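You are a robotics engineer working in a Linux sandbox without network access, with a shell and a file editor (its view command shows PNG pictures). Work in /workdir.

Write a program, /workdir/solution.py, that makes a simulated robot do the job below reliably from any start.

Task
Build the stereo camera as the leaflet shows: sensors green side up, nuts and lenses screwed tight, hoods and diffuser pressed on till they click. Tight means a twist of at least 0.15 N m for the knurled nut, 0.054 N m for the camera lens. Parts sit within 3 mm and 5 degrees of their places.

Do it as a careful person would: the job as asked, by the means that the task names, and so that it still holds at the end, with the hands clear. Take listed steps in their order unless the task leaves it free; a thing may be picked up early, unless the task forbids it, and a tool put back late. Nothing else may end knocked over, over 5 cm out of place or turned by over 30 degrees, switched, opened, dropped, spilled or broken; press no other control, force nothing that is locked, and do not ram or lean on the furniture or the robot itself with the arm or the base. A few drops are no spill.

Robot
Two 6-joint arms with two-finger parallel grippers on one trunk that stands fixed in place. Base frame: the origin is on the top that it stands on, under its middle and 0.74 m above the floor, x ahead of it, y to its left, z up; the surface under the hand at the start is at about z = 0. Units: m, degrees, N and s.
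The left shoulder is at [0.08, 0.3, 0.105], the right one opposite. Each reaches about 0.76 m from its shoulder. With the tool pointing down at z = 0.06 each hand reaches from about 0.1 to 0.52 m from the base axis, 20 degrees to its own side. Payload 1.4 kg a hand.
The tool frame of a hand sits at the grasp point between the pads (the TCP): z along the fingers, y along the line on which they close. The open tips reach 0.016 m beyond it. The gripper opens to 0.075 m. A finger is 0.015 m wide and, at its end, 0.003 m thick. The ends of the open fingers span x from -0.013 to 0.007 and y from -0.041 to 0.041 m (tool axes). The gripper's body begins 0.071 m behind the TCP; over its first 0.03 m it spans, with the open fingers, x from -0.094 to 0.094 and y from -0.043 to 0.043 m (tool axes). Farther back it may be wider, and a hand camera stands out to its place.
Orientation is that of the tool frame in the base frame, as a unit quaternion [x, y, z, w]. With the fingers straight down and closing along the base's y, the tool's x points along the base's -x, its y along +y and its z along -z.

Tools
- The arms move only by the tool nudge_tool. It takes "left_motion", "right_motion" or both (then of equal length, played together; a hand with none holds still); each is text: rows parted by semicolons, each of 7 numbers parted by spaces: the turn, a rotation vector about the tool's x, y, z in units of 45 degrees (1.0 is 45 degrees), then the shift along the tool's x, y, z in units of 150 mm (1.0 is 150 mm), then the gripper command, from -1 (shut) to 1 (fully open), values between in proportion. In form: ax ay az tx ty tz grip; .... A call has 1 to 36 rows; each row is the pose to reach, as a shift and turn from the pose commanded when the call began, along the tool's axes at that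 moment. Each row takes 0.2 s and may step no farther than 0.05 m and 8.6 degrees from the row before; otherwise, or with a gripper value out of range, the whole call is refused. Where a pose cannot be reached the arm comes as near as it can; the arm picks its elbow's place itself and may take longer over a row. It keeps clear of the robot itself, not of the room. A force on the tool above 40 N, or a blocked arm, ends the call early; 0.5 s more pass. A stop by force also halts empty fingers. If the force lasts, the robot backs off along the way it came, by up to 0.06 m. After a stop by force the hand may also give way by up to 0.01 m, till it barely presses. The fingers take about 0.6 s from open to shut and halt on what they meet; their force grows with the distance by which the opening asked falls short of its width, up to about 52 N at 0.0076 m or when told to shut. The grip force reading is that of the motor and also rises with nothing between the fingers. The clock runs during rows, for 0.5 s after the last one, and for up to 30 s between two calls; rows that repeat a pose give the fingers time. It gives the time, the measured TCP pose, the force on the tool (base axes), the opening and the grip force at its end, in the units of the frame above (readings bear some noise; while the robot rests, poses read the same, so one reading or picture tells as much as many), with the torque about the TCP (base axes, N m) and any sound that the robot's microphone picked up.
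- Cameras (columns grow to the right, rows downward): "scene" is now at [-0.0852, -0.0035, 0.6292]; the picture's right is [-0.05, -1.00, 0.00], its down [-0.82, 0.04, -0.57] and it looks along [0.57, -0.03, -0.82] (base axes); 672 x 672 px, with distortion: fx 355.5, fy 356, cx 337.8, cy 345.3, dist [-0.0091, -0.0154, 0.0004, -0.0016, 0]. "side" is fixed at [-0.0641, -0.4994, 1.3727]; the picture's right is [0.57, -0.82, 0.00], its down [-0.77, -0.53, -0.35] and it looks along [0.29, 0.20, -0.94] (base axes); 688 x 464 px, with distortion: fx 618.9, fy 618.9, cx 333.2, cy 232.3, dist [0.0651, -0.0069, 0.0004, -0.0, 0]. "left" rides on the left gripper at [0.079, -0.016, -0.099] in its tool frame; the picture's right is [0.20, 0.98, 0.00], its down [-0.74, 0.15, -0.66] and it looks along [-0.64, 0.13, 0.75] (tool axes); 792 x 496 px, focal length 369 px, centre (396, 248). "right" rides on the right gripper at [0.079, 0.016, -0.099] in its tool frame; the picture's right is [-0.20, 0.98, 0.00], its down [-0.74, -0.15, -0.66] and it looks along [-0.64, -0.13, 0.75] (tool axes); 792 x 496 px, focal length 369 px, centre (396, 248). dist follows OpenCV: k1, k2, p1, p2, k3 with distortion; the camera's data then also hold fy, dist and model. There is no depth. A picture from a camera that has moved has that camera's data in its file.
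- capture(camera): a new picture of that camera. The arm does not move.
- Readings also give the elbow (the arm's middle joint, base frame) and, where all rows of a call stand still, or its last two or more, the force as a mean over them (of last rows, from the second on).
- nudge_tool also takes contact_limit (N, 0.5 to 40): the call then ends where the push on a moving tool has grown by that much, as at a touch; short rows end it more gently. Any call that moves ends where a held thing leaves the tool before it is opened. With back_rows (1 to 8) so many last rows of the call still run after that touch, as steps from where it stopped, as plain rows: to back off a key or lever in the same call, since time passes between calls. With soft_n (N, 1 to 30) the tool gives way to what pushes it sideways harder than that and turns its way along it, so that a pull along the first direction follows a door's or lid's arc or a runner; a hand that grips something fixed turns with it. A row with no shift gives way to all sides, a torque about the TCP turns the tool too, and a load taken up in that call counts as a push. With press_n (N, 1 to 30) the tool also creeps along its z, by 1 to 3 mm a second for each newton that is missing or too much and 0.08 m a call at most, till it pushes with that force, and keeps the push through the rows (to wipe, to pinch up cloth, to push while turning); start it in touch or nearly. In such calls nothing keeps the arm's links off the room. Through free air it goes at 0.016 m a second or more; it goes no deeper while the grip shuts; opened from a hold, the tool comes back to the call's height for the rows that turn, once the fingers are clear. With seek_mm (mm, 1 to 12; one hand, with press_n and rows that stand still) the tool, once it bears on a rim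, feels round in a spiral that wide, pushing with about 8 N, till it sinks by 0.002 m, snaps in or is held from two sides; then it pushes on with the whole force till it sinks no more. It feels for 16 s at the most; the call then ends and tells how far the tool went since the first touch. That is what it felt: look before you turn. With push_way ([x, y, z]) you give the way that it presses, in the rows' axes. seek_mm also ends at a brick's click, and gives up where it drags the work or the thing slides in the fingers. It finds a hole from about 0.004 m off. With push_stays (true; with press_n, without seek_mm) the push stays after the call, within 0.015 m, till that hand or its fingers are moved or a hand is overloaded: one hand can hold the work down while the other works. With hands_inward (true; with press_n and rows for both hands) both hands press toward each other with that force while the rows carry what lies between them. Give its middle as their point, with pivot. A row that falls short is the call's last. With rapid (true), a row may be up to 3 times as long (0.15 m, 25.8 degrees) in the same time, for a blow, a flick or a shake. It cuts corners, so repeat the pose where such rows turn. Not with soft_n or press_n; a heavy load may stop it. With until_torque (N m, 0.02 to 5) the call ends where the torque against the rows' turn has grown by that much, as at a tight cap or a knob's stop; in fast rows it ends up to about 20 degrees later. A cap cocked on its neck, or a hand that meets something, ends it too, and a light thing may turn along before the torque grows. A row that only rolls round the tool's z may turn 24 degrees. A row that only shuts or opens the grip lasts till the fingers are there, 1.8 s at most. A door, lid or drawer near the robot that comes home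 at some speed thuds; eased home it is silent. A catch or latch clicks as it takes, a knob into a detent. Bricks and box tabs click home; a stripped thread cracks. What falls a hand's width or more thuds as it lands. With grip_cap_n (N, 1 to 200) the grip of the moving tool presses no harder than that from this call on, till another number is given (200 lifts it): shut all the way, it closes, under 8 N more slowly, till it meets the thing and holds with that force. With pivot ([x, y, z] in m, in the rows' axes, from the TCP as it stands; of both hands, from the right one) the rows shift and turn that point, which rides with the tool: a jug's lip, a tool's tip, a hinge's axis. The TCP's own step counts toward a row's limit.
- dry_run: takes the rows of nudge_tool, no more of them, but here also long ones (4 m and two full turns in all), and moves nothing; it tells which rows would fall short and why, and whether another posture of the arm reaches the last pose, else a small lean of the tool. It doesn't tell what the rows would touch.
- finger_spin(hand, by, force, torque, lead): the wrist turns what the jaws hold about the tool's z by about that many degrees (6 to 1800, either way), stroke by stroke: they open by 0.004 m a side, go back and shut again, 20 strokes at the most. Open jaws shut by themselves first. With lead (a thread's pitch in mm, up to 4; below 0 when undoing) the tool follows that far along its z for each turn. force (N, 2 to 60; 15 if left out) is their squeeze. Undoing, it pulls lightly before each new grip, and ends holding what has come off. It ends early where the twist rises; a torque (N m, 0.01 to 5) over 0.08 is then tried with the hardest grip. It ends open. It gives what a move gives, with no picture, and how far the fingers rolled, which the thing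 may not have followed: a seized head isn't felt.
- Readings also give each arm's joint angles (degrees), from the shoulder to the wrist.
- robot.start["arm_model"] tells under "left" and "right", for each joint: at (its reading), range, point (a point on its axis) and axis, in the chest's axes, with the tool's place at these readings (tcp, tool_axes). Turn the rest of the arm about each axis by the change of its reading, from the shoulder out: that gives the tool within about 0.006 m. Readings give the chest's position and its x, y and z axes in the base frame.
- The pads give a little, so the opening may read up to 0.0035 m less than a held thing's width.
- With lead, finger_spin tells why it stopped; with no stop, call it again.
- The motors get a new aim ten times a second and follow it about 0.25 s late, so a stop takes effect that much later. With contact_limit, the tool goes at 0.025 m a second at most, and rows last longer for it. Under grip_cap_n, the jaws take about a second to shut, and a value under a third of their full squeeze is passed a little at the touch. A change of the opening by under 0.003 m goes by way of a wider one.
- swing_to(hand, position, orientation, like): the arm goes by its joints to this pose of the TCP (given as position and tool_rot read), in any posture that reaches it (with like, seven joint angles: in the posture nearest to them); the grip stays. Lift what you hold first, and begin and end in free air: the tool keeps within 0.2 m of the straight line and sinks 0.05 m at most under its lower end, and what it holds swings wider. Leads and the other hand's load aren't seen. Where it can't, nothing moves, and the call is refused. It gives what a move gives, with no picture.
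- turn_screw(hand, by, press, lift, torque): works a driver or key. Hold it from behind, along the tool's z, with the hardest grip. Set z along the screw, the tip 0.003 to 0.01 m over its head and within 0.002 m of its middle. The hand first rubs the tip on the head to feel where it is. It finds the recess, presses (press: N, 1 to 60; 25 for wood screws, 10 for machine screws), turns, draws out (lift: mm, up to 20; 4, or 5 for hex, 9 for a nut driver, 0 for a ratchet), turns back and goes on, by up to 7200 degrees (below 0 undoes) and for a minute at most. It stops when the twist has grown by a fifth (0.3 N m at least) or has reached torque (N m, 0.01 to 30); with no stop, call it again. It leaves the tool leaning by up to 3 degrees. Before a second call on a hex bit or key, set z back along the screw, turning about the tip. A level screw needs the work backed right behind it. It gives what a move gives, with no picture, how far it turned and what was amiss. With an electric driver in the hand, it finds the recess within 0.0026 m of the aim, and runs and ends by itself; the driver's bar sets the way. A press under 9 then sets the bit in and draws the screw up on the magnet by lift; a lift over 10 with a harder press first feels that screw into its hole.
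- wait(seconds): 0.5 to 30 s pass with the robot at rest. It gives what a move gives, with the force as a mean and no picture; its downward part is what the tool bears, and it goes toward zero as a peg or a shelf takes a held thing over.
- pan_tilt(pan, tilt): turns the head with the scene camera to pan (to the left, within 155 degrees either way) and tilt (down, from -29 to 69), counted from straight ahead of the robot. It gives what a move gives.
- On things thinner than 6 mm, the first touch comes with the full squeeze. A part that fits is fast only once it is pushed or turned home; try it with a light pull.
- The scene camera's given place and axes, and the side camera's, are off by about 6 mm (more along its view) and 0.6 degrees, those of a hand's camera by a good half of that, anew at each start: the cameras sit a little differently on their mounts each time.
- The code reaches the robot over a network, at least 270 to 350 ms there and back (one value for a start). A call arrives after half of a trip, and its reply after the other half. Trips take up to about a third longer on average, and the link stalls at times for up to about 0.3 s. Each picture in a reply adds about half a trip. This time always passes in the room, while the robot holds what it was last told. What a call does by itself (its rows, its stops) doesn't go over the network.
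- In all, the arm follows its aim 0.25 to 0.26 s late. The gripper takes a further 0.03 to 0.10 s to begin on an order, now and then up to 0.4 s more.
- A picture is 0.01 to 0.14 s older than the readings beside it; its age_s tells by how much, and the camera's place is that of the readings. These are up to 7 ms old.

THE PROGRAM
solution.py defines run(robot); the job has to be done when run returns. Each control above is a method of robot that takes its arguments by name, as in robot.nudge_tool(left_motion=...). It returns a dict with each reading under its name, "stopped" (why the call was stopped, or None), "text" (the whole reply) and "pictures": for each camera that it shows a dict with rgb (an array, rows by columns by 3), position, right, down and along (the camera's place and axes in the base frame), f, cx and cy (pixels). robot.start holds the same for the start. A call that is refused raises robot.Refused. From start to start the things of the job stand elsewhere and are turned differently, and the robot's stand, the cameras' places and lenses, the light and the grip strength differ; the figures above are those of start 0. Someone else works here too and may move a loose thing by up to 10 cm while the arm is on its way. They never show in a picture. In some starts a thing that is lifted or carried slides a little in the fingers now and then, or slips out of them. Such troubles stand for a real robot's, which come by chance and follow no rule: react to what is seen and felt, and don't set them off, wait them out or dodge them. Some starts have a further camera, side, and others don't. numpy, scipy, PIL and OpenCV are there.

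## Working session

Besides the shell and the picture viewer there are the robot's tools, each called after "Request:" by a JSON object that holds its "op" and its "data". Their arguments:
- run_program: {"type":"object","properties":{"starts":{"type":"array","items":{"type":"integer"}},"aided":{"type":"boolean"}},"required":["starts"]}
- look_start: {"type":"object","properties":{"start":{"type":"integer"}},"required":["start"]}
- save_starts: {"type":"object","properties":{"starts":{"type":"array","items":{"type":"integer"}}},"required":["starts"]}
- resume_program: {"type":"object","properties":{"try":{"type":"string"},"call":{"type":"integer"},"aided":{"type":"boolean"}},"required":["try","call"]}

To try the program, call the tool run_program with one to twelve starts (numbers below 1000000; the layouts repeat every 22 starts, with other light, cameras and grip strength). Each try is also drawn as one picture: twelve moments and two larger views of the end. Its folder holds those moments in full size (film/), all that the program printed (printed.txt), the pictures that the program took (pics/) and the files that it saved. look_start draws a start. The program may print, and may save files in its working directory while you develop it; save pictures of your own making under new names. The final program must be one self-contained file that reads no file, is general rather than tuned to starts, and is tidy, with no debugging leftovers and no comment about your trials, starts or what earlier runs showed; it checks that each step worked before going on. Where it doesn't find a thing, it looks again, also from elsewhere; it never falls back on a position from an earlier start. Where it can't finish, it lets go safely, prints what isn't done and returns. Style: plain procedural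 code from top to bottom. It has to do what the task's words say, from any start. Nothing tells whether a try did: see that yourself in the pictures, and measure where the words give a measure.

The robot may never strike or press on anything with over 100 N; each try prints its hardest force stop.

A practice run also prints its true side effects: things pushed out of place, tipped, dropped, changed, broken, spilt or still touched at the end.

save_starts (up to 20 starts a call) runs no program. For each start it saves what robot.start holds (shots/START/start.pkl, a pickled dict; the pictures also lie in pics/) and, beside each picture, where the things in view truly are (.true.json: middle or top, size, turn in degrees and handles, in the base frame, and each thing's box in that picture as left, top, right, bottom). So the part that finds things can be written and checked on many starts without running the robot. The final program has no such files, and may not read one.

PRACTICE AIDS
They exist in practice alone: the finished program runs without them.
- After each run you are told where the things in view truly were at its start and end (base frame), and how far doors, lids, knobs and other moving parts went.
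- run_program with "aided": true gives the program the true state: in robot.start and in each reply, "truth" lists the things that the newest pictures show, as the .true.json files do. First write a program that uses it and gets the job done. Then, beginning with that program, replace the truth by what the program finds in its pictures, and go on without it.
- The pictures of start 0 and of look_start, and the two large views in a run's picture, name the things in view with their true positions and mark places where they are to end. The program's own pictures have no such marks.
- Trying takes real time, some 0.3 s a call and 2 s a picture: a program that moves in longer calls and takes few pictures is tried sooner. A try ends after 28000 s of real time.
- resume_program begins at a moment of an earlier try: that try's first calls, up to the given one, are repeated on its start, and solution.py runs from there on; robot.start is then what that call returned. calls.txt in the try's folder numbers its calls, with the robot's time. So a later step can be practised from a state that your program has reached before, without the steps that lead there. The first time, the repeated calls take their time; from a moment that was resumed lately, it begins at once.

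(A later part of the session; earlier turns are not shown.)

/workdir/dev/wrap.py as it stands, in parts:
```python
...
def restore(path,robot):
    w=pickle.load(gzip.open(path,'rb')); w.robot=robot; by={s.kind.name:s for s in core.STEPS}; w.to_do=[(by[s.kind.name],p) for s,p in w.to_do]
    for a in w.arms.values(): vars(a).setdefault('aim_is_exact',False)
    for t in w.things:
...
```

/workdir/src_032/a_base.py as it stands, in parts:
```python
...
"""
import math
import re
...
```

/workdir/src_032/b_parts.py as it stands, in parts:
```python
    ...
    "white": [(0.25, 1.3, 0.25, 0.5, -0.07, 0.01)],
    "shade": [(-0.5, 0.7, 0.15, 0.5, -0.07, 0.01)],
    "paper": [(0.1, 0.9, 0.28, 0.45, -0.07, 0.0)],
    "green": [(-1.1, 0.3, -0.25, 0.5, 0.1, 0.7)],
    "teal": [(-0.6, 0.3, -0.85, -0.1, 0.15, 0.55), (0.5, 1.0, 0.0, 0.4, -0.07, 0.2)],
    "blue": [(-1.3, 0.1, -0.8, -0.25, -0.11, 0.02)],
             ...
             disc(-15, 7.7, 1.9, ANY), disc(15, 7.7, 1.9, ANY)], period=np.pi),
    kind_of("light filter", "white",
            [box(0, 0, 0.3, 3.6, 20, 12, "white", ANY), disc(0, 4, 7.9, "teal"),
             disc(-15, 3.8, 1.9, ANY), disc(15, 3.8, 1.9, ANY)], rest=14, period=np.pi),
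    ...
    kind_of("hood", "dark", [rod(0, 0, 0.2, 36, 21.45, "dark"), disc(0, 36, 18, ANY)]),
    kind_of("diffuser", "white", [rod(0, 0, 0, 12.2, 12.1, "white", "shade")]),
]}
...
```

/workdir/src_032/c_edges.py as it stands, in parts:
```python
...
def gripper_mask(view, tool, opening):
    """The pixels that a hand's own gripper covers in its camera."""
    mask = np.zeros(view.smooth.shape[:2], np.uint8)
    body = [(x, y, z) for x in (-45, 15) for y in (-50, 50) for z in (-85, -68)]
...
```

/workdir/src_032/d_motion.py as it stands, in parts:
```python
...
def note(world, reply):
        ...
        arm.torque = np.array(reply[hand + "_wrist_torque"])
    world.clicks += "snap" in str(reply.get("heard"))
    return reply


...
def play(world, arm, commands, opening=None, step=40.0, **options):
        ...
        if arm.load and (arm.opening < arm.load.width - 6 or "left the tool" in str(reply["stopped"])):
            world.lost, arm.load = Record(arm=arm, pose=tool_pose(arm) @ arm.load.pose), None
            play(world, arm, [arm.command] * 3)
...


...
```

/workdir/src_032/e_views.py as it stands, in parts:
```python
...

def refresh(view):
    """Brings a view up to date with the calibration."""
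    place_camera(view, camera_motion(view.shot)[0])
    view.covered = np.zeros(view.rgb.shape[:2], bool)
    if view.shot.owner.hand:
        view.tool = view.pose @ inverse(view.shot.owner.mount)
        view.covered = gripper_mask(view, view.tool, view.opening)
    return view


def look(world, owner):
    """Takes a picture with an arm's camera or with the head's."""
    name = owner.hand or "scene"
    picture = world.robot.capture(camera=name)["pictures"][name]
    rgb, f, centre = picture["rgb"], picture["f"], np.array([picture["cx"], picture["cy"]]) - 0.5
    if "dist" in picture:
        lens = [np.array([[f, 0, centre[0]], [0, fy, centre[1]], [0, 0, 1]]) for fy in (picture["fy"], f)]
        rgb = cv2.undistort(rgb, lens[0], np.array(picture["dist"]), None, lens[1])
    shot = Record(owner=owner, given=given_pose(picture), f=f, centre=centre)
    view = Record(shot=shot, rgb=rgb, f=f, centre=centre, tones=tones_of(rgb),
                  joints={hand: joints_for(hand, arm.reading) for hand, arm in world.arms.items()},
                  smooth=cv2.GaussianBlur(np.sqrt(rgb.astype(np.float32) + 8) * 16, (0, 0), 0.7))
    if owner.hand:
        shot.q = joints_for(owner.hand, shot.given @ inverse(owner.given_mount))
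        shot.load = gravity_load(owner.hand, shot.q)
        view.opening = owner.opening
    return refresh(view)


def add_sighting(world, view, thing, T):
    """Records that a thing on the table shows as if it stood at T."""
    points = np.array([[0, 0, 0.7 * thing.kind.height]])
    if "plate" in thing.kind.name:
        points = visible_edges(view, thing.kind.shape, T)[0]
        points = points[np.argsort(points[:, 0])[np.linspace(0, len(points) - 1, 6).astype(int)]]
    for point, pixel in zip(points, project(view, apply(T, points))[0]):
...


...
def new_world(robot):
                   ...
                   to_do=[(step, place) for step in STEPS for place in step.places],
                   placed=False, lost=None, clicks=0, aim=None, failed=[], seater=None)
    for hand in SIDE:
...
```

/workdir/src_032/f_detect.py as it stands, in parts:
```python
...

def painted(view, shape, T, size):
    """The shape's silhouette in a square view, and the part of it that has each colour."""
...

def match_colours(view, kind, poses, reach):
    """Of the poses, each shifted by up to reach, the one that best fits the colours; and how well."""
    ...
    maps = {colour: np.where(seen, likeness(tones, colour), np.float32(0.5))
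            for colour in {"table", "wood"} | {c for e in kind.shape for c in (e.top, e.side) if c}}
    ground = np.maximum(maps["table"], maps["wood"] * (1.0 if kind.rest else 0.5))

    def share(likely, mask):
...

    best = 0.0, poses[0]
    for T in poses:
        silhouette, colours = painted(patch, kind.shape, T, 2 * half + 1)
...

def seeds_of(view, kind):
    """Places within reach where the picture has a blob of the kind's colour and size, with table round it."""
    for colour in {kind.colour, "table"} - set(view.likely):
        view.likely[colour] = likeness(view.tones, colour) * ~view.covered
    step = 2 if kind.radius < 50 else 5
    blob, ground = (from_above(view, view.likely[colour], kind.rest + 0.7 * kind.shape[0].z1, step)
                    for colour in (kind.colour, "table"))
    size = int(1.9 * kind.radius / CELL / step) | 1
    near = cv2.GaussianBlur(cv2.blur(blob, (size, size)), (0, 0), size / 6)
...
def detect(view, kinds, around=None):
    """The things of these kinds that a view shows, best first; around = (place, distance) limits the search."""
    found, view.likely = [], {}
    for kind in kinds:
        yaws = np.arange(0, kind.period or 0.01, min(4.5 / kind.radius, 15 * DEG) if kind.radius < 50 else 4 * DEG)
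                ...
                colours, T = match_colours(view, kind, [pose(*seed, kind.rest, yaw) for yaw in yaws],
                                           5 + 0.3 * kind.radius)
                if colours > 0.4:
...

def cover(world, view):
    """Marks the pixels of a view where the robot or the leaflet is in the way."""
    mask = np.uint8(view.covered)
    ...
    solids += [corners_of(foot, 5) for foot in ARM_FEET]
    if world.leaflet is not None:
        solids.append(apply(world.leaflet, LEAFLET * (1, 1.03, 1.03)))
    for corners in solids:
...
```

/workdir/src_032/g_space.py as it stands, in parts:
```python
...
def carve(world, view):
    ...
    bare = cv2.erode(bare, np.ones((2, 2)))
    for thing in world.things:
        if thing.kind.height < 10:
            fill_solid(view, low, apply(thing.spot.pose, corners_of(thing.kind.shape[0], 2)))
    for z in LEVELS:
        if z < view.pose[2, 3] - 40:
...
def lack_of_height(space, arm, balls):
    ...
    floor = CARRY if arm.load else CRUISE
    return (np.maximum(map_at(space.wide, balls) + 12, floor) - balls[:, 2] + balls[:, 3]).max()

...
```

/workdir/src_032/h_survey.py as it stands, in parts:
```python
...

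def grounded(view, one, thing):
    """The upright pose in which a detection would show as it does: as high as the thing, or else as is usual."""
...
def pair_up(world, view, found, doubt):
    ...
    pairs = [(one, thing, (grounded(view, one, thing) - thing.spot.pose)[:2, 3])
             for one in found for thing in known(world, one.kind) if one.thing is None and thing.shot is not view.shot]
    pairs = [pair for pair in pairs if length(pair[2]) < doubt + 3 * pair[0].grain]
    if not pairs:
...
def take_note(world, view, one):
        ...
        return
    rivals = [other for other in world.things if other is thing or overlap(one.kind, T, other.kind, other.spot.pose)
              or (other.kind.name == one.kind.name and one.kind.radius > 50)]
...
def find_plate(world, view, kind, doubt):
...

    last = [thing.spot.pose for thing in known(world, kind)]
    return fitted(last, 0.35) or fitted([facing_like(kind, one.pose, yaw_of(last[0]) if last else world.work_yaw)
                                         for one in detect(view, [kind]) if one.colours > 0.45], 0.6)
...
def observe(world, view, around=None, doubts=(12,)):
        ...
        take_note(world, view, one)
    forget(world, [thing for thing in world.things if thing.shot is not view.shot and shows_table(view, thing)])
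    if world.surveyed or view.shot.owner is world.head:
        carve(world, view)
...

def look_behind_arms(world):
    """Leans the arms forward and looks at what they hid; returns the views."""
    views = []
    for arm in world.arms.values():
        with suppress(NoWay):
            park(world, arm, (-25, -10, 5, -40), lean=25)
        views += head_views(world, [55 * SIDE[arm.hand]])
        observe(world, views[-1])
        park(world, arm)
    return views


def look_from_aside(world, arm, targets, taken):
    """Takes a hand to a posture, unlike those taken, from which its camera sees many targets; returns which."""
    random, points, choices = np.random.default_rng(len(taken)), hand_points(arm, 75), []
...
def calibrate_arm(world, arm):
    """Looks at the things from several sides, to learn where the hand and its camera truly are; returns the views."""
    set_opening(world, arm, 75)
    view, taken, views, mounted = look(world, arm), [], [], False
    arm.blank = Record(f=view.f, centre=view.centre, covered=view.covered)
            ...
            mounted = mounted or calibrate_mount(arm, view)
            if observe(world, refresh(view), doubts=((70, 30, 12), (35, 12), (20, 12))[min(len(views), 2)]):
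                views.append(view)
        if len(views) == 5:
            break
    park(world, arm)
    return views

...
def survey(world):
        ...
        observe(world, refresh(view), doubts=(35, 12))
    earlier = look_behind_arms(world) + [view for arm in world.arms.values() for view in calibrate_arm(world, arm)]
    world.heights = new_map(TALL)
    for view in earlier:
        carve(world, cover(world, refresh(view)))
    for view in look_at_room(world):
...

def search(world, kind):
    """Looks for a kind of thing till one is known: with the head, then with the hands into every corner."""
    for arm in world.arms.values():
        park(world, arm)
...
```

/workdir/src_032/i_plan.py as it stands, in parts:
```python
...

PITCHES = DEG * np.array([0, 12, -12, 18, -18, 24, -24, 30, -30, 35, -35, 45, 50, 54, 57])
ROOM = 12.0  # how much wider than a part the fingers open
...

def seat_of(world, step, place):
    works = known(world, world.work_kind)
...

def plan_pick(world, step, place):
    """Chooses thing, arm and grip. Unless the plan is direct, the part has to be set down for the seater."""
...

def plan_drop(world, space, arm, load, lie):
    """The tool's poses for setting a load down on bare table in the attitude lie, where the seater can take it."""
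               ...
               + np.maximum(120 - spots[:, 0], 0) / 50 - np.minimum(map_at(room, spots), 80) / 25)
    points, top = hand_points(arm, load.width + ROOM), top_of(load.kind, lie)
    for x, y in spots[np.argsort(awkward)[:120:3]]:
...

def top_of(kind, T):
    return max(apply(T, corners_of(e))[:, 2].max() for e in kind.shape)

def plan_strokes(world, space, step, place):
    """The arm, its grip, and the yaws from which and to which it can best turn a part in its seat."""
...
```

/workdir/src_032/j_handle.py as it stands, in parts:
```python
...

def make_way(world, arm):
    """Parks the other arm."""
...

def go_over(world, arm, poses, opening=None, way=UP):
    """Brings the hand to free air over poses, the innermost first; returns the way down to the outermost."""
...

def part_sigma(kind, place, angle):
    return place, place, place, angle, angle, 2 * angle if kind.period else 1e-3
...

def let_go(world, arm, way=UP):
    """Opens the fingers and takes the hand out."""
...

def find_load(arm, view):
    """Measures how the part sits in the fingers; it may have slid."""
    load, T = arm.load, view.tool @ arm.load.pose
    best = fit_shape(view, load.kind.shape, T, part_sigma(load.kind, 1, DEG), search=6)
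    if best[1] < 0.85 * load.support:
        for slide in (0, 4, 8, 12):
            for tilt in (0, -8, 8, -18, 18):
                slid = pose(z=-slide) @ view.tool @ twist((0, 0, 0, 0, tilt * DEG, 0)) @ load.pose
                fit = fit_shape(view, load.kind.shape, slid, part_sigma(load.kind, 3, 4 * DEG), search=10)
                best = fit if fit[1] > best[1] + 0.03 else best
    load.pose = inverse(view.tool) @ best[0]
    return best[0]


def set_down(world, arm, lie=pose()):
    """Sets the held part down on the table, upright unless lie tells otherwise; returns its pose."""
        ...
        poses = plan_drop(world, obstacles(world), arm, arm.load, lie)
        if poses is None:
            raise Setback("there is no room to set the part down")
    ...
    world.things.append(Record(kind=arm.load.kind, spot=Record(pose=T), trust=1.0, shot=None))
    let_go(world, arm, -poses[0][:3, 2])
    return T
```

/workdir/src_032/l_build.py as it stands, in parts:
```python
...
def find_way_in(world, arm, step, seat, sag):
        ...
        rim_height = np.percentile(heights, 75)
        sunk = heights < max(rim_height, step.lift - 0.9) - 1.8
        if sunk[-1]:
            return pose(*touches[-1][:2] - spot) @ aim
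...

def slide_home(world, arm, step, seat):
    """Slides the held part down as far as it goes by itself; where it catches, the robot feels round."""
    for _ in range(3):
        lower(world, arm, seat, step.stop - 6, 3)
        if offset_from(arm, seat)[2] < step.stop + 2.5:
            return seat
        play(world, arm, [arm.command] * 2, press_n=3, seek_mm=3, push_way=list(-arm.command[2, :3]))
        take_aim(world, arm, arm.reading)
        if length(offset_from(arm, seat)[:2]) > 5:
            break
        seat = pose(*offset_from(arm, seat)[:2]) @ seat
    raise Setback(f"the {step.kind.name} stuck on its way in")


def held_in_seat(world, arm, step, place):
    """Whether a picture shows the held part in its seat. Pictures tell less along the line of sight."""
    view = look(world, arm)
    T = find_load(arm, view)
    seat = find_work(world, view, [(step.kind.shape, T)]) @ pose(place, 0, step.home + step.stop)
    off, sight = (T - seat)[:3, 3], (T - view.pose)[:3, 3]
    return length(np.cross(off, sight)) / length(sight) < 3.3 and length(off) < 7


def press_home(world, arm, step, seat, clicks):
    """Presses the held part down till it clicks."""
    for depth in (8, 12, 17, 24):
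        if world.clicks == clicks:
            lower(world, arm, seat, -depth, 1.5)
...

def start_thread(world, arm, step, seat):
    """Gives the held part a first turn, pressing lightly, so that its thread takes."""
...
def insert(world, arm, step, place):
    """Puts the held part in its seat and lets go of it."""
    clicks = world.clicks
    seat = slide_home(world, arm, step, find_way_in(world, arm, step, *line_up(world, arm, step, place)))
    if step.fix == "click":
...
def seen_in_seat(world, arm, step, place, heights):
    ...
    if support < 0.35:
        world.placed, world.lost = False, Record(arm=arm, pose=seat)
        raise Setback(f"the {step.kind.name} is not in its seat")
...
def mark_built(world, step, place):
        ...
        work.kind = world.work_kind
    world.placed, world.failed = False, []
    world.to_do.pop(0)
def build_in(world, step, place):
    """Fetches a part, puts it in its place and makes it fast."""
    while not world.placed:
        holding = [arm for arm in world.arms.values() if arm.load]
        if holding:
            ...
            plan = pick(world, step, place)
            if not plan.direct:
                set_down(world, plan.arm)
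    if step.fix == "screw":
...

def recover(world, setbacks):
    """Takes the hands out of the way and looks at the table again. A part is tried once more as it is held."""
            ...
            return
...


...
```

```bash
cd /workdir/dev; cat > e1.py <<'E'
from ed import *
# parts
sub('b_parts.py','''    "shade": [''','''    "pale": [(-0.3, 1.3, 0.25, 0.5, -0.07, 0.01)],
    "shade": [''')
sub('b_parts.py','"teal": [(-0.6, 0.3, -0.85,','"teal": [(-1.0, 0.3, -0.85,')
sub('b_parts.py','''kind_of("light filter", "white",
            [box(0, 0, 0.3, 3.6, 20, 12, "white", ANY)''','''kind_of("light filter", "pale",
            [box(0, 0, 0.3, 3.6, 20, 12, "pale", ANY)''')
sub('b_parts.py','kind_of("diffuser", "white",','kind_of("diffuser", "pale",')
sub('c_edges.py','view.smooth.shape[:2]','view.rgb.shape[:2]')
# motion
sub('d_motion.py','world.lost, arm.load = Record(arm=arm, pose=tool_pose(arm) @ arm.load.pose), None',
 'world.lost, arm.load = Record(kind=arm.load.kind, pose=tool_pose(arm) @ arm.load.pose), None')
# views
between('e_views.py','def refresh(view):','def add_sighting(','''def refresh(view):
    """Brings a view up to date with the calibration."""
    place_camera(view, camera_motion(view.shot)[0])
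    view.covered = np.zeros(view.rgb.shape[:2], bool)
    if view.shot.owner.hand:
        view.tool = view.pose @ inverse(view.shot.owner.mount)
        view.covered = gripper_mask(view, view.tool, view.opening)
    return view


def develop(photo):
    """The view for a photo: its camera's pose, and the images by which colours and edges are found."""
    smooth = cv2.GaussianBlur(np.sqrt(photo.rgb.astype(np.float32) + 8) * 16, (0, 0), 0.7)
    return refresh(Record(**vars(photo), photo=photo, f=photo.shot.f, centre=photo.shot.centre,
                          tones=tones_of(photo.rgb), smooth=smooth))


def look(world, owner):
    """Takes a picture with an arm's camera or with the head's."""
    name = owner.hand or "scene"
    picture = world.robot.capture(camera=name)["pictures"][name]
    rgb, f, centre = picture["rgb"], picture["f"], np.array([picture["cx"], picture["cy"]]) - 0.5
    if "dist" in picture:
        lens = [np.array([[f, 0, centre[0]], [0, fy, centre[1]], [0, 0, 1]]) for fy in (picture["fy"], f)]
        rgb = cv2.undistort(rgb, lens[0], np.array(picture["dist"]), None, lens[1])
    shot = Record(owner=owner, given=given_pose(picture), f=f, centre=centre)
    photo = Record(shot=shot, rgb=rgb, joints={hand: joints_for(hand, arm.reading) for hand, arm in world.arms.items()})
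    if owner.hand:
        shot.q = joints_for(owner.hand, shot.given @ inverse(owner.given_mount))
        shot.load = gravity_load(owner.hand, shot.q)
        photo.opening = owner.opening
    return develop(photo)


''')
sub('e_views.py','placed=False, lost=None, clicks=0,','placed=False, lost=None, missed=[], clicks=0,')
# detection
sub('f_detect.py','''def painted(''','''def heights_spanned(kind, T):
    """The lowest and the highest point of a part at T."""
    heights = apply(T, np.vstack([corners_of(e) for e in kind.shape] + [(0, 0, 0)]))[:, 2]
    return heights.min(), heights.max()


def painted(''')
between('f_detect.py','def match_colours(','    scale =','''def match_colours(view, kind, poses, reach, clutter=0.0):
    """Poses about a common middle, each shifted by up to reach to where it fits the colours; the best first.

    Table is expected round the part; clutter tells how far any other colour than its own will do as well.
    """
    middle = apply(poses[0], (0, 0, kind.shape[0].z1 / 2))
''')
sub('f_detect.py','''for colour in {"table", "wood"} | {c for''','''for colour in {"table", "wood", kind.colour} | {c for''')
sub('f_detect.py','''    ground = np.maximum(maps["table"], maps["wood"] * (1.0 if kind.rest else 0.5))
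''','''    ground = np.max([maps["table"], maps["wood"] * (1.0 if kind.rest else 0.5), clutter * (1 - maps[kind.colour])], 0)
''')
between('f_detect.py','    best = 0.0, poses[0]\n','def seeds_of(','''    matches = []
    for T in poses:
        silhouette, colours = painted(patch, kind.shape, T, 2 * half + 1)
        if colours:
            away = cv2.distanceTransform(np.uint8(~silhouette), cv2.DIST_L2, 3)
            weights = {colour: np.sqrt(mask.sum()) for colour, mask in colours.items()}
            score = sum(weights[c] * share(maps[c], colours[c]) for c in colours) / sum(weights.values())
            score = score * share(ground, (away > 1.5) & (away < 5))
            row, column = np.unravel_index(score.argmax(), score.shape)
            moved = on_level(patch, patch.centre + (column - slide, row - slide), middle[2]) - middle
            matches.append((score.max(), pose(*moved) @ T))
    return sorted(matches, key=lambda match: -match[0]) or [(0.0, poses[0])]


''')
sub('f_detect.py','''    for colour in {kind.colour, "table"} - set(view.likely):
        view.likely[colour] = likeness(view.tones, colour) * ~view.covered
    step = 2 if kind.radius < 50 else 5
    blob, ground = (from_above(view, view.likely[colour], kind.rest + 0.7 * kind.shape[0].z1, step)
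                    for colour in (kind.colour, "table"))
''','''    step, level = 2 if kind.radius < 50 else 5, kind.rest + 0.7 * kind.shape[0].z1
    blob, ground = (from_above(view, likeness(view.tones, colour) * ~view.covered, level, step)
                    for colour in (kind.colour, "table"))
''')
sub('f_detect.py','    found, view.likely = [], {}\n','    found = []\n')
sub('f_detect.py','''                                           5 + 0.3 * kind.radius)''','''                                           5 + 0.3 * kind.radius)[0]''')
sub('f_detect.py','''def cover(world, view):
    """Marks the pixels of a view where the robot or the leaflet is in the way."""''','''def astray(thing):
    """Whether a thing does not stand the way such things are laid out."""
    return thing.spot.pose[2, 2] < 0.995 or abs(thing.spot.pose[2, 3] - thing.kind.rest) > 3


def cover(world, view):
    """Marks the pixels of a view where the robot, the leaflet or a stray part is in the way."""''')
sub('f_detect.py','''    if world.leaflet is not None:
        solids.append(''','''    solids += [apply(thing.spot.pose, corners_of(e, 2)) for thing in filter(astray, world.things)
               for e in thing.kind.shape]
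    if world.leaflet is not None:
        solids.append(''')
# space
sub('g_space.py','map_at(space.wide, balls) + 12, floor)','map_at(space.wide, balls) + 18, floor)')
# survey
sub('h_survey.py','''def grounded(''','''def miss(world, kind, T, trusted=True):
    """Notes that a part is no longer at T. If it truly was, it may now lie anywhere round there."""
    world.missed.append(Record(kind=kind, place=T[:3, 3], to_check=trusted))
    if trusted:
        np.maximum(world.heights, heights_of([([rod(0, 0, 0, 45, 110, ANY)], pose(*T[:2, 3]))]), out=world.heights)


def give_up(world, thing):
    forget(world, [thing])
    miss(world, thing.kind, thing.spot.pose, thing.trust > 0.6 and world.surveyed)


def grounded(''')
sub('h_survey.py','''    rivals = [other for other in world.things if other is thing or''','''    if trust < 0.48 and any(miss.kind is one.kind and length(miss.place - T[:3, 3]) < 30 for miss in world.missed):
        return
    rivals = [other for other in world.things if other is thing or''')
sub('h_survey.py','''    forget(world, [thing for thing in world.things if thing.shot is not view.shot and shows_table(view, thing)])
''','''    for thing in world.things:
        if thing.shot is not view.shot and shows_table(view, thing):
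            give_up(world, thing)
''')
sub('h_survey.py','''for one in found for thing in known(world, one.kind) if one.thing is None and thing.shot is not view.shot]''',
'''for one in found for thing in known(world, one.kind)
             if one.thing is None and thing.shot is not view.shot and not astray(thing)]''')
sub('h_survey.py','''    last = [thing.spot.pose for thing in known(world, kind)]
    return fitted''','''    if any(astray(thing) for thing in known(world, kind)):
        return []
    last = [thing.spot.pose for thing in known(world, kind)]
    return fitted''')
between('h_survey.py','def look_behind_arms(','def look_from_aside(','''def look_behind_arms(world):
    """Leans the arms forward and looks at what they hid; returns the photos."""
    photos = []
    for arm in world.arms.values():
        with suppress(NoWay):
            park(world, arm, (-25, -10, 5, -40), lean=25)
        view, = head_views(world, [55 * SIDE[arm.hand]])
        observe(world, view)
        photos.append(view.photo)
        park(world, arm)
    return photos


''')
sub('h_survey.py','truly are; returns the views."""','truly are; returns the photos."""')
sub('h_survey.py','view, taken, views, mounted =','view, taken, photos, mounted =')
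sub('h_survey.py','''[min(len(views), 2)]):
                views.append(view)
        if len(views) == 5:
            break
    park(world, arm)
    return views''','''[min(len(photos), 2)]):
                photos.append(view.photo)
        if len(photos) == 5:
            break
    park(world, arm)
    return photos''')
sub('h_survey.py','''    earlier = look_behind_arms(world) + [view for arm in world.arms.values() for view in calibrate_arm(world, arm)]
    world.heights = new_map(TALL)
    for view in earlier:
        carve(world, cover(world, refresh(view)))''','''    photos = look_behind_arms(world) + [photo for arm in world.arms.values() for photo in calibrate_arm(world, arm)]
    world.heights = new_map(TALL)
    for photo in photos:
        carve(world, cover(world, develop(photo)))''')
between('h_survey.py','\n\ndef search(',None,'')
sub('h_survey.py','''    if trust < 0.48 and any(miss.kind is one.kind and length(miss.place - T[:3, 3]) < 30 for miss in world.missed):''',
'''    if trust < 0.48 and any(gone.kind is one.kind and length(gone.place - T[:3, 3]) < 30 for gone in world.missed):''')
E
python e1.py
cat > /workdir/src/hb_stray.py <<'E'


# ---------------------------------------------------------------- parts that have fallen or are missing

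def part_sigma(kind, place, angle):
    return place, place, place, angle, angle, 2 * angle if kind.period else 1e-3


def the_work(world):
    """The work's shape and pose, as a list of what may hide a part."""
    return [(work.kind.shape, work.spot.pose) for work in known(world, world.work_kind)[:1]]


def resting_on(view, kind, T, height):
    """T moved along the line of sight, till the part's lowest point is at a height."""
    sight = apply(T, (0, 0, kind.height / 2)) - view.pose[:3, 3]
    return pose(*sight * (height - heights_spanned(kind, T)[0]) / min(sight[2], -0.4 * length(sight))) @ T


def levelled(T):
    """T, made upright if it nearly is."""
    return pose(*T[:3, 3], yaw_of(T)) if T[2, 2] > np.cos(5 * DEG) else T


def refit(world, view, thing, search):
    """A known thing's pose as a view shows it, and the share of its edges that was found."""
    kind, T = thing.kind, thing.spot.pose
    if astray(thing):
        fits = [fit_shape(view, kind.shape, T, part_sigma(kind, 3, 6 * DEG), the_work(world), search=search)]
    else:
        fits = [fit_shape(view, kind.shape, resting_on(view, kind, T, rest), table_sigma(kind, 5, 1), search=search)
                for rest in sorted({kind.rest, 0}, reverse=True)]
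    T, support, _ = fits[-1] if fits[-1][1] > fits[0][1] + 0.1 else fits[0]
    return levelled(T), support


def attitudes(kind):
    """Ways in which a fallen part may lie, as turns about its middle."""
    tilts = (0, 15) if kind.radius > 50 else (0, 20, 40) if kind.height < 10 else (0, 25, 50, 72, 90, 110, 140, 180)
    yaws = np.arange(0, kind.period or 0.01, 4 * DEG if kind.radius > 50 else (15 if kind.height < 10 else 30) * DEG)
    return [pose(yaw=bearing) @ twist((0, 0, 0, 0, tilt * DEG, 0)) @ pose(0, 0, -kind.shape[0].z1 / 2, yaw - bearing)
            for tilt in tilts for yaw in yaws
            for bearing in np.linspace(0, 2 * np.pi, max(1, round(18 * np.sin(tilt * DEG))), endpoint=False)]


def without_known(world, view, kind):
    """A copy of a view in which known things that have a kind's colour are covered."""
    view = cover(world, Record(**vars(view)))
    mask = np.uint8(view.covered)
    for thing in world.things:
        solids = [e for e in thing.kind.shape if e.z1 > e.z0 and kind.colour in (e.top, e.side)]
        if solids and project(view, thing.spot.pose[:3, 3])[1] > 50:
            T, support = refit(world, view, thing, 8)
            if support > 0.55 or thing.trust > 0.7:
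                for e in solids:
                    fill_solid(view, mask, apply(T if support > 0.55 else thing.spot.pose, corners_of(e, 1)))
    view.covered = mask > 0
    return view


def fit_stray(world, view, masked, kind, seed):
    """The pose, on the table or on another thing, in which a part best explains a blob; and how well it does."""
    under = widened(heights_of([(thing.kind.shape, thing.spot.pose) for thing in world.things if thing.trust > 0.5]),
                    min(kind.radius, 30))
    under = np.maximum(under, np.minimum(world.heights, 16 * (kind.rest > 0)))
    pixel = project(view, np.r_[seed, kind.rest + 0.7 * kind.shape[0].z1])[0]
    middles = {z: on_level(view, pixel, z + min(kind.width, kind.height) / 2) for z in (0, 8, 16, 28, 42, 56)}
    levels = [z for z, middle in middles.items() if map_at(under, middle) >= z - 4]
    middle = middles[levels[(len(levels) - 1) // 2]]
    matches = match_colours(masked, kind, [pose(*middle) @ turned for turned in attitudes(kind)],
                            8 + 0.3 * kind.radius, clutter=0.9)
    best = 0.0, None
    for colours, guess in matches[:10] if matches[0][0] > 0.35 else []:
        for z in levels:
            T, edges, _ = fit_shape(view, kind.shape, resting_on(view, kind, guess, z), part_sigma(kind, 2, 10 * DEG),
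                                    the_work(world), reaches=(6, 4, 3, 2, 1.5))
            T = resting_on(view, kind, T, 0) if z == 0 else T
            score = 0.4 * match_colours(masked, kind, [T], 1, clutter=0.9)[0][0] + 0.6 * edges + 0.03 * (z == 0)
            best = (score, levelled(T)) if score > best[0] else best
    return best


def find_stray(world, view, kind, place):
    """Looks in a view for an unknown part of a kind that lies in any way, first round a place. True if there is one."""
    masked = without_known(world, view, kind)
    for seed in sorted(seeds_of(masked, kind), key=lambda seed: length(seed - place[:2]))[:4]:
        score, T = fit_stray(world, view, masked, kind, seed)
        if score > 0.62:
            forget(world, [other for other in world.things if other.trust < 0.7 and other.kind.radius < 50
                           and length((other.spot.pose - T)[:2, 3]) < kind.height + 10])
            world.things.append(Record(kind=kind, spot=Record(pose=T), trust=1.0, shot=view.shot))
            return True
    return False


def look_at(world, arm, place, taken):
    """Takes a hand to where its camera sees a place from close by, from another side than those taken."""
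    space, points, choices = obstacles(world), hand_points(arm, 75), []
    for yaw, pitch, distance in itertools.product(np.arange(0, 360, 20) * DEG, (-15, 0, 20), (190, 240, 300)):
        T = tool_down(0, 0, 0, yaw, pitch * DEG)
        T = pose(*place - apply(T @ arm.mount, (0, -0.25 * distance, distance))) @ T
        if slack(joints_for(arm.hand, T)) > 6 * DEG:
            novelty = min([2] + [abs(wrap(yaw - other)) for other in taken])
            choices.append((distance / 100 + abs(pitch) / 50 + apart(tool_pose(arm), T)[1] / 4 - novelty, yaw, T))
    for _, yaw, T in sorted(choices, key=lambda choice: choice[0]):
        q = joints_at(arm, T)
        if slack(q) > 0 and intrusion(space, arm, q, points) <= 0:
            taken.append(yaw)
            travel(world, space, arm, q, 75)
            return look(world, arm)
    raise NoWay("there is no place to look from")


def make_way(world, arm):
    """Parks the other arm."""
    for other in world.arms.values():
        if other is not arm:
            park(world, other)


def look_near(world, gone):
    """Looks from several sides round the place where a part was last; True once it is found."""
    gone.to_check, place, taken = False, np.r_[gone.place[:2], 15], []
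    near, far = sorted(world.arms.values(), key=lambda arm: length(arm.reading[:3, 3] - place))
    for arm in (near, near, near, far, far):
        with suppress(NoWay):
            make_way(world, arm)
            view = look_at(world, arm, place, taken)
            found = find_stray(world, view, gone.kind, place)
            observe(world, view, around=(place, 0))
            if found:
                return True
    return False


def search(world, kind):
    """Looks for a kind of thing till one is known: where it was, with the head, then with the hands all over."""
    places = [gone for gone in world.missed[::-1] if gone.kind is kind]
    if kind.name != world.work_kind.name and any(look_near(world, gone) for gone in places if gone.to_check):
        return
    for arm in world.arms.values():
        park(world, arm)
    look_round(world, (0, 50, 100, -50, -100))
    if not known(world, kind):
        look_behind_arms(world)
    unsure = map_points(without_slivers(obstacles(world).unknown, 10), 5)
    targets = np.vstack([np.c_[unsure, np.full(len(unsure), 10)], *[thing.spot.pose[:3, 3] for thing in world.things]])
    for arm in list(world.arms.values()) * 2:
        taken = []
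        for _ in range(4):
            if known(world, kind):
                return
            with suppress(NoWay):
                targets = targets[~look_from_aside(world, arm, targets, taken)]
                view = look(world, arm)
                if kind.name != world.work_kind.name:
                    find_stray(world, view, kind, places[0].place if places else view.pose[:3, 3])
                observe(world, view)
        park(world, arm)
    if not known(world, kind):
        raise Setback(f"no {kind.name} was found")
E
sed -i 's/^import math$/import itertools\nimport math/' ../src/a_base.py
cat > e2.py <<'E'
from ed import *
sub('i_plan.py','35, -35, 45, 50, 54, 57])','35, -35, 45, -45, 50, 54, 57])')
sub('i_plan.py','''def seat_of(''','''def way_to(T, load):
    """way_in() for taking a part at T as load tells; the grip is raised a little where the table is in the way."""
    grip = T @ inverse(load.pose)
    tips = np.vstack([TIP_CORNERS + (0, side * (load.width + ROOM + 5) / 2, 0) for side in (-1, 1)])
    return way_in(raised(grip, np.clip(0.8 - apply(grip, tips)[:, 2].min(), 0, 7)), heights_spanned(load.kind, T)[1])


def seat_of(''')
between('i_plan.py','def plan_pick(','def plan_drop(','''def odd_grips(world, step):
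    """Ways of holding a toppled part by which it can only be laid on its side elsewhere: by its ends, or from below."""
    kind, loads = step.kind, []
    for yaw, width in step.holds:
        middle = pose(0, 0, (kind.shape[0].z0 + kind.shape[0].z1) / 2, yaw * DEG)
        ends = pose(0, 0, kind.height / 2, yaw * DEG) @ twist((0, 0, 0, np.pi / 2, 0, 0))
        for centre, pitch, size in ((middle, 135, width), (middle, -135, width), (ends, 0, kind.height)):
            grip = centre @ tool_down(0, 0, 0, 0, pitch * DEG) @ pose(z=-10)
            loads.append(Record(kind=kind, width=size, pose=inverse(grip)))
    return itertools.product(world.arms.values(), loads)


def best_pick(space, arm, thing, load, cost, direct=False):
    """The least awkward of the plans for taking a thing so that it sits in the hand as load tells."""
    points, plans = hand_points(arm, load.width + ROOM), []
    for turned in turns_of(thing.kind):
        poses = way_to(thing.spot.pose @ turned, load)
        distance, angle = apart(tool_pose(arm), poses[0])
        effort = strain(space, arm, poses, points) + min(distance, 200) / 600 + angle / 4 + 8 * abs(poses[0][2, 1])
        plans.append(Record(thing=thing, arm=arm, load=load, turned=turned, poses=poses, direct=direct,
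                            cost=cost + effort))
    return min(plans, key=lambda plan: plan.cost)


def plan_pick(world, step, place):
    """Chooses thing, arm and grip. Unless the plan is direct, the part has to be set down for the seater."""
    things = known(world, step.kind)
    things = list(filter(astray, things))[:1] or things[:sum(other is step for other, _ in world.to_do)]
    spaces = [obstacles(world, thing, idle=True) for thing in things]
    seater, plans = None, []
    for pitch in PITCHES:
        leaning = max(pitch, -1.3 * pitch) / (12 * DEG)
        if seater and min(plan.cost for plan in plans) < leaning + 0.5:
            continue
        may_seat = abs(pitch) <= 24 * DEG or (seater is None and pitch <= 45 * DEG)
        for thing, space in zip(things, spaces):
            T = thing.spot.pose
            for arm, load in grips(world, step, pitch, T[2, 3] if T[2, 2] > 0.9 else 0):
                seat = best_seat(world, space, arm, step, place, load)[0] if may_seat else np.inf
                if seat + leaning < (seater.cost if seater else np.inf):
                    seater = Record(arm=arm, cost=seat + leaning)
                plans.append(best_pick(space, arm, thing, load, min(seat, 6) + leaning, direct=seat < 8))
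    if things[0].spot.pose[2, 2] < 0.5:
        plans += [best_pick(spaces[0], arm, things[0], load, 18) for arm, load in odd_grips(world, step)]
    best = min(plans, key=lambda plan: plan.cost)
    if seater is None or best.cost == np.inf:
        raise Setback(f"the {step.kind.name} or its place is out of reach")
    world.seater = seater.arm
    return best


def lie_for(load):
    """The attitude in which a held part can be set down: upright, or else on its side."""
    up = -load.pose[2, :3]
    if up[2] > 0.4:
        return pose()
    up = np.r_[up[:2], 0] / length(up[:2])
    lie = frame([UP, np.cross(up, UP), up], 0)
    return raised(lie, -heights_spanned(load.kind, lie)[0])


''')
sub('i_plan.py','top_of(load.kind, lie)','heights_spanned(load.kind, lie)[1]')
between('i_plan.py','def top_of(','def plan_strokes(','')
between('j_handle.py','def make_way(','def go_over(','')
between('j_handle.py','def part_sigma(','def let_go(','''def confirm(world, arm, thing):
    """Looks at a part from close by; gives it up unless it is there, and looks whether it has toppled."""
    view, place = look(world, arm), thing.spot.pose[:3, 3]
    observe(world, Record(**vars(view)), around=(place, 150))
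    if thing.shot is not view.shot and any(thing is other for other in world.things):
        T, support = refit(world, view, thing, 14)
        if support > (0.5 if astray(thing) else 0.65):
            thing.spot, thing.shot = Record(pose=T), view.shot
            return
        give_up(world, thing)
    if thing.shot is not view.shot and not any(other.shot is view.shot for other in known(world, thing.kind)):
        find_stray(world, view, thing.kind, place)


def approach(world, step, place):
    """Goes to a part and looks, till a plan holds on the spot; returns that plan and the poses down to it."""
    plan = None
    for _ in range(6):
        for kind in (world.work_kind, step.kind):
            if not known(world, kind):
                search(world, kind)
        last, plan = plan, plan_pick(world, step, place)
        down = go_over(world, plan.arm, plan.poses, plan.load.width + ROOM, -plan.poses[0][:3, 2])
        if last and last.arm is plan.arm and last.thing is plan.thing:
            return plan, down
        confirm(world, plan.arm, plan.thing)
    raise Setback(f"no {step.kind.name} was where it seemed to be")


def take_up(world, arm, load, thing, T):
    """Grips a thing that lies at T as load tells, and lifts it. For a thin one, the fingertips touch down."""
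    kind, (grip, middle, clear) = load.kind, way_to(T, load)
    grip = raised(grip, -2.3 * (kind.height < 5))
    follow(world, arm, [clear], step=6)
    settle(world, arm, clear, within=1.5)
    follow(world, arm, [middle, grip @ pose(z=-4)], step=6)
    follow(world, arm, [grip], step=1.5)
    settle(world, arm, grip, within=1.0)
    set_opening(world, arm, 0, grip_cap_n=200)
    view, support = look(world, arm), 0
    if abs(arm.opening - load.width + 1.5) < 3.5:
        sigma = part_sigma(kind, 2, (5 if astray(thing) else 0.7) * DEG)
        T, support, _ = fit_shape(view, kind.shape, T, sigma, search=6)
    if support < 0.45:
        set_opening(world, arm, max(arm.opening, load.width) + ROOM)
        raise Setback(f"the fingers did not shut on the {kind.name} as they should")
    arm.load = Record(kind=kind, width=load.width, pose=inverse(view.tool) @ T, support=support)
    forget(world, [thing] + [other for other in known(world, kind) if apart(other.spot.pose, T)[0] < 15])
    np.minimum(world.heights, kind.rest, out=world.heights, where=widened(heights_of([(kind.shape, T)]), 6) > 0)
    follow(world, arm, [raised(grip, 10)], step=4)
    upward = grip[2, 2] < -0.9 or map_at(heights_of(the_work(world)), T[:3, 3]) > 0
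    rise(world, obstacles(world), arm, UP if upward else -grip[:3, 2])


def pick(world, step, place):
    """Takes a part up, unless it has fallen into its seat; returns the plan by which it did."""
    plan, down = approach(world, step, place)
    arm, thing = plan.arm, plan.thing
    follow(world, arm, down, step=12)
    view = look(world, arm)
    T, support = refit(world, view, thing, 10)
    if support < 0.45:
        thing.trust -= 0.2
        raise Setback(f"the {step.kind.name} is not clear from close by")
    if (step.fix != "click" and apart(T, seat_of(world, step, place))[0] < 15 and in_seat(world, view, step, place, T)):
        forget(world, [thing])
        world.placed = True
    else:
        take_up(world, arm, plan.load, thing, T @ plan.turned)
    return plan


''')
between('j_handle.py','def find_load(','    load.pose = inverse(view.tool) @ best[0]','''def find_load(arm, view):
    """Measures how the part sits in the fingers; it may have slid."""
    load, T = arm.load, view.tool @ arm.load.pose
    best = fit_shape(view, load.kind.shape, T, part_sigma(load.kind, 1, DEG), search=6)
    if best[1] < 0.85 * load.support:
        fits = [fit_shape(view, load.kind.shape, T, part_sigma(load.kind, 0.5, 0.5 * DEG))]
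        for slide, tilt in itertools.product((0, 4, 8, 12), (0, -8, 8, -18, 18)):
            slid = pose(z=-slide) @ view.tool @ twist((0, 0, 0, 0, tilt * DEG, 0)) @ load.pose
            fits.append(fit_shape(view, load.kind.shape, slid, part_sigma(load.kind, 3, 4 * DEG), search=10))
        for fit in fits:
            best = fit if fit[1] > best[1] + 0.03 else best
    if best[1] < 0.6 * load.support:
        return T
''')
between('j_handle.py','def set_down(','        if poses is None','''def set_down(world, arm):
    """Sets the held part down on the table."""
    for _ in range(3):
        held, lie = arm.load.pose, lie_for(arm.load)
        poses = plan_drop(world, obstacles(world), arm, arm.load, lie)
''')
sub('j_handle.py','''    let_go(world, arm, -poses[0][:3, 2])
    return T
''','''    let_go(world, arm, -poses[0][:3, 2])
''')
sub('l_build.py','''        sunk = heights < max(rim_height, step.lift - 0.9) - 1.8
''','''        sunk = heights < max(rim_height - 1.8, step.lift - 2.7, (step.lift + step.stop) / 2 - 0.5)
''')
between('l_build.py','def slide_home(','def press_home(','''def slide_home(world, arm, step, seat):
    """Slides the held part down as far as it goes by itself; where it catches, it is eased from side to side."""
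    for count in range(14):
        aim = pose(*(count % 7 > 0) * 3 * about(2, 137 * DEG * count)[:2, 0]) @ seat
        if count % 7:
            lower(world, arm, aim, offset_from(arm, seat)[2] + 6, 3)
        lower(world, arm, aim, step.stop - 6, 3)
        if offset_from(arm, seat)[2] < step.stop + 2.5:
            return pose(*offset_from(arm, seat)[:2]) @ seat if count else seat
        if count % 7 == 6:
            play(world, arm, [arm.command] * 2, press_n=3, seek_mm=3, push_way=list(-arm.command[2, :3]))
            take_aim(world, arm, arm.reading)
            if length(offset_from(arm, seat)[:2]) > 5:
                break
            seat = pose(*offset_from(arm, seat)[:2]) @ seat
    raise Setback(f"the {step.kind.name} stuck on its way in")


def in_seat(world, view, step, place, T):
    """Whether a part that shows at T is in its seat. Pictures tell less along the line of sight."""
    seat = find_work(world, view, [(step.kind.shape, T)]) @ pose(place, 0, step.home + step.stop)
    off, sight = (T - seat)[:3, 3], (T - view.pose)[:3, 3]
    return (length(np.cross(off, sight)) / length(sight) < 3.3 and length(off) < 7
            and apart(facing_like(step.kind, T, yaw_of(seat)), seat)[1] < 9 * DEG)


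''')
between('l_build.py','def press_home(','def start_thread(','''def press_home(world, arm, step, seat):
    """Presses the held part down till it clicks."""
    for depth in (8, 12, 17, 24):
        if not world.clicked:
            lower(world, arm, seat, -depth, 1.5)
    lower(world, arm, seat, -1, 4)
    if not world.clicked:
        raise Setback(f"the {step.kind.name} did not click")


''')
sub('l_build.py','''    clicks = world.clicks
''','''    world.clicked = False
''')
sub('l_build.py','''        press_home(world, arm, step, seat, clicks)
    elif not held_in_seat(world, arm, step, place):
        raise Setback(f"the {step.kind.name} went down beside its seat")
''','''        press_home(world, arm, step, seat)
    else:
        view = look(world, arm)
        if not in_seat(world, view, step, place, find_load(arm, view)):
            raise Setback(f"the {step.kind.name} went down beside its seat")
''')
sub('l_build.py','False, Record(arm=arm, pose=seat)','False, Record(kind=step.kind, pose=seat)')
sub('l_build.py','world.placed, world.failed = False, []','world.placed, world.clicked, world.failed = False, False, []')
sub('l_build.py','''    while not world.placed:
''','''    while not (world.placed or (step.fix == "click" and world.clicked)):
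''')
sub('l_build.py','''            if not plan.direct:
''','''            if plan.arm.load and not plan.direct:
''')
between('l_build.py','def recover(','def stand_down(','''def recover(world, setbacks):
    """Looks for a part that was lost, or else at the whole table. A part is tried once more as it is held."""
    lost, world.lost = world.lost, None
    for arm in world.arms.values():
        if arm.load and (world.placed or world.clicked):
            let_go(world, arm)
        elif arm.load and setbacks < 2 and known(world, world.work_kind):
            return
        elif arm.load:
            set_down(world, arm)
    if lost and not world.clicked:
        miss(world, lost.kind, lost.pose)
        if look_near(world, world.missed[-1]):
            return
    for arm in world.arms.values():
        park(world, arm)
    look_round(world)


''')
sub('d_motion.py','world.clicks += "snap" in str(reply.get("heard"))','world.clicked |= "snap" in str(reply.get("heard")) and world.to_do[0][0].fix == "click"')
sub('d_motion.py','''    world.clicked |= "snap" in str(reply.get("heard")) and world.to_do[0][0].fix == "click"
''','''    if "snap" in str(reply.get("heard")):
        world.clicked = any(step.fix == "click" for step, _ in world.to_do[:1])
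''')
sub('l_build.py','while not (world.placed or (step.fix == "click" and world.clicked)):','while not (world.placed or world.clicked):')
sub('e_views.py','clicks=0,','clicked=False,')
E
python e2.py; python build.py; cat > t_s.py <<'E'
"""t_s.py RUN kind n... : find_stray on pictures"""
from off import *
import core
ims=[]
for a in sys.argv[1:]:
    if '_' in a: run=a; continue
    if not a.isdigit(): k=KINDS[a]; continue
    w,v=run_view(run,int(a)); t0=time.time()
    for t in known(w,k):
        if t.trust<.7 or os.environ.get('ALL'): forget(w,[t])
    m=without_known(w,v,k); res=[fit_stray(w,v,m,k,s) for s in seeds_of(m,k)]
    print(run,a,k.name,f'{time.time()-t0:.1f}s',[(round(s,2),T[:3,3].round().tolist(),round(np.arccos(min(1,T[2,2]))/DEG)) for s,T in res if T is not None],len(res))
    res=[r for r in res if r[1] is not None]
    if res:
        s,T=max(res,key=lambda r:r[0]); overlay(v,[(k.shape,T)],'/tmp/o',3); im=cv2.imread('/tmp/o.png')[:,:,::-1]; p=project(v,apply(T,(0,0,k.height/2)))[0]*3
        ims.append(cv2.getRectSubPix(np.ascontiguousarray(im),(300,300),tuple(p)))
sheet(ims,5,'/workdir/view/c.png',1)
E
sed -i 's/for a in w.arms.values(): vars(a).setdefault/vars(w).setdefault("missed",[]); vars(w).setdefault("clicked",False)\n    for a in w.arms.values(): vars(a).setdefault/' wrap.py
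awk -F'[][, ]+' '$2>358{printf "%s:%s ",$2,substr($3,2,1)}' ../runs/032_start34/caps.txt; echo; awk -F'[][, ]+' '$2>860{printf "%s:%s ",$2,substr($3,2,1)}' ../runs/032_start23/caps.txt; echo;  grep -n "SETBACK" ../runs/032_start23/out.txt | cut -c1-100
```

```text
364:s 366:s 368:s 372:l 376:l 381:l 387:l 389:l 396:l 399:l 404:r 408:s 410:s 412:s 414:s 416:s 419:r 423:r 428:s 430:s 432:s 435:r 439:r 444:s 446:s 448:s 450:s 452:s 455:r 459:r 464:s 466:s 468:s 471:r 475:r 480:s 482:s 484:s 487:r 490:r 494:r 499:s 501:s 503:s 506:r 510:s 512:s 514:s 516:s 518:s 521:r 525:s 527:s 529:s 531:s 533:s 536:r 540:s 542:s 544:s 546:s 548:s 551:r 556:r 561:s 563:s 565:s 568:r 571:r 575:s 577:s 579:s 581:s 583:s 586:r 590:r 
862:l 868:l 881:l 886:l 890:l 896:l 902:l 904:l 911:l 917:l 919:l 925:l 932:l 938:l 944:l 950:l 956:l 966:l 972:s 974:s 976:s 978:s 980:s 983:l 987:s 989:s 991:s 993:s 995:s 998:l 1002:s 1004:s 1006:s 1008:s 1010:s 1013:l 1017:s 1019:s 1021:s 1023:s 1025:s 1028:l 1032:s 1034:s 1036:s 1038:s 1040:s 1043:l 1047:s 1049:s 1051:s 1054:l 1058:s 1060:s 1062:s 1064:s 1066:s 1069:l 1073:s 1075:s 1077:s 1079:s 1081:s 1084:l 1088:s 1090:s 1092:s 1094:s 1096:s 1099:l 1103:s 1105:s 1107:s 1109:s 1111:s 1114:l 
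46:[156 282s] SETBACK the part left the fingers ['insert', 'line_up', 'go_over', 'travel', 'play']
68:[234 418s] SETBACK the fingers did not shut on the light filter as they should ['main', 'run', 'b
77:[253 448s] SETBACK the light filter is not clear from close by ['run', 'main', 'run', 'build_in',
86:[278 491s] SETBACK the fingers did not shut on the light filter as they should ['main', 'run', 'b
95:[303 532s] SETBACK the fingers did not shut on the light filter as they should ['main', 'run', 'b
110:[358 633s] SETBACK the fingers did not shut on the light filter as they should ['main', 'run', '
214:[608 1045s] SETBACK the front plate stuck on its way in ['main', 'run', 'build_in', 'insert', 's
384:[1043 1873s] SETBACK no lens was where it seemed to be ['main', 'run', 'build_in', 'pick', 'appr
```

```bash
cd /workdir/dev; awk -F'[][, ]+' '$2>156 && $2<360 && $3!~/scene/{printf "%s:%s ",$2,substr($3,2,1)}' ../runs/032_start23/caps.txt; echo; python t_s.py 032_start34 'lens holder' 364 387 389 396 399 lens 404 419 423 435 032_start23 lens 881 886 890 904 972
```

```text
168:l 172:l 178:l 184:l 186:l 192:l 195:l 222:l 226:l 246:l 249:l 253:l 265:l 268:l 272:l 290:l 293:l 297:l 315:l 342:l 345:l 348:l 352:l 
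032_start34 364 lens holder 6.5s [(np.float64(0.83), [465.0, -104.0, 12.0], 90), (np.float64(0.66), [188.0, 48.0, 20.0], 94), (np.float64(0.45), [493.0, 398.0, 7.0], 41), (np.float64(0.38), [443.0, 443.0, 6.0], 35), (np.float64(0.44), [360.0, 509.0, 25.0], 140)] 9
032_start34 387 lens holder 3.2s [(np.float64(0.43), [261.0, 16.0, 19.0], 107), (np.float64(0.71), [184.0, 32.0, 8.0], 22)] 4
032_start34 389 lens holder 2.5s [(np.float64(0.45), [262.0, 18.0, 21.0], 107), (np.float64(0.71), [184.0, 33.0, 7.0], 21)] 3
032_start34 396 lens holder 3.4s [(np.float64(0.38), [388.0, -197.0, 25.0], 140), (np.float64(0.41), [262.0, 16.0, 21.0], 110), (np.float64(0.62), [192.0, 33.0, 14.0], 77)] 4
032_start34 399 lens holder 3.4s [(np.float64(0.44), [265.0, 15.0, 21.0], 106), (np.float64(0.93), [182.0, 33.0, 5.0], 15)] 4
032_start34 404 lens 0.6s [(np.float64(0.77), [506.0, -518.0, 13.0], 88)] 3
032_start34 419 lens 0.8s [(np.float64(0.9), [505.0, -518.0, 15.0], 92)] 4
032_start34 423 lens 0.5s [(np.float64(0.9), [506.0, -521.0, 14.0], 91)] 2
032_start34 435 lens 0.5s [(np.float64(0.81), [501.0, -517.0, 15.0], 93)] 2
032_start23 881 lens 2.3s [(np.float64(0.54), [581.0, -175.0, 5.0], 44), (np.float64(0.55), [576.0, -183.0, 2.0], 21), (np.float64(0.81), [358.0, 89.0, 16.0], 95), (np.float64(0.82), [355.0, 155.0, 15.0], 47)] 7
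032_start23 886 lens 3.0s [(np.float64(0.6), [-41.0, -271.0, 20.0], 99), (np.float64(0.72), [362.0, 86.0, 15.0], 93), (np.float64(0.52), [313.0, 134.0, 29.0], 122), (np.float64(0.43), [386.0, 192.0, 32.0], 132), (np.float64(0.96), [487.0, 216.0, 0.0], 0), (np.float64(0.48), [406.0, 268.0, 18.0], 52)] 6
032_start23 890 lens 2.4s [(np.float64(0.62), [351.0, 98.0, 32.0], 133), (np.float64(0.42), [354.0, 161.0, 52.0], 115), (np.float64(0.44), [382.0, 188.0, 23.0], 108), (np.float64(0.92), [487.0, 215.0, 0.0], 0), (np.float64(0.48), [403.0, 269.0, 6.0], 52)] 5
032_start23 904 lens 1.5s [(np.float64(0.81), [363.0, 386.0, 33.0], 136)] 3
032_start23 972 lens 5.1s [(np.float64(0.62), [303.0, -423.0, 32.0], 134), (np.float64(0.56), [602.0, -439.0, 10.0], 72), (np.float64(0.5), [683.0, -376.0, 26.0], 114), (np.float64(0.56), [663.0, -234.0, 32.0], 135), (np.float64(0.46), [558.0, -230.0, 4.0], 38), (np.float64(0.57), [638.0, -236.0, 34.0], 141), (np.float64(0.88), [324.0, 70.0, 35.0], 147), (np.float64(0.53), [298.0, 259.0, 51.0], 132), (np.float64(0.59), [329.0, 343.0, 23.0], 109)] 22
```

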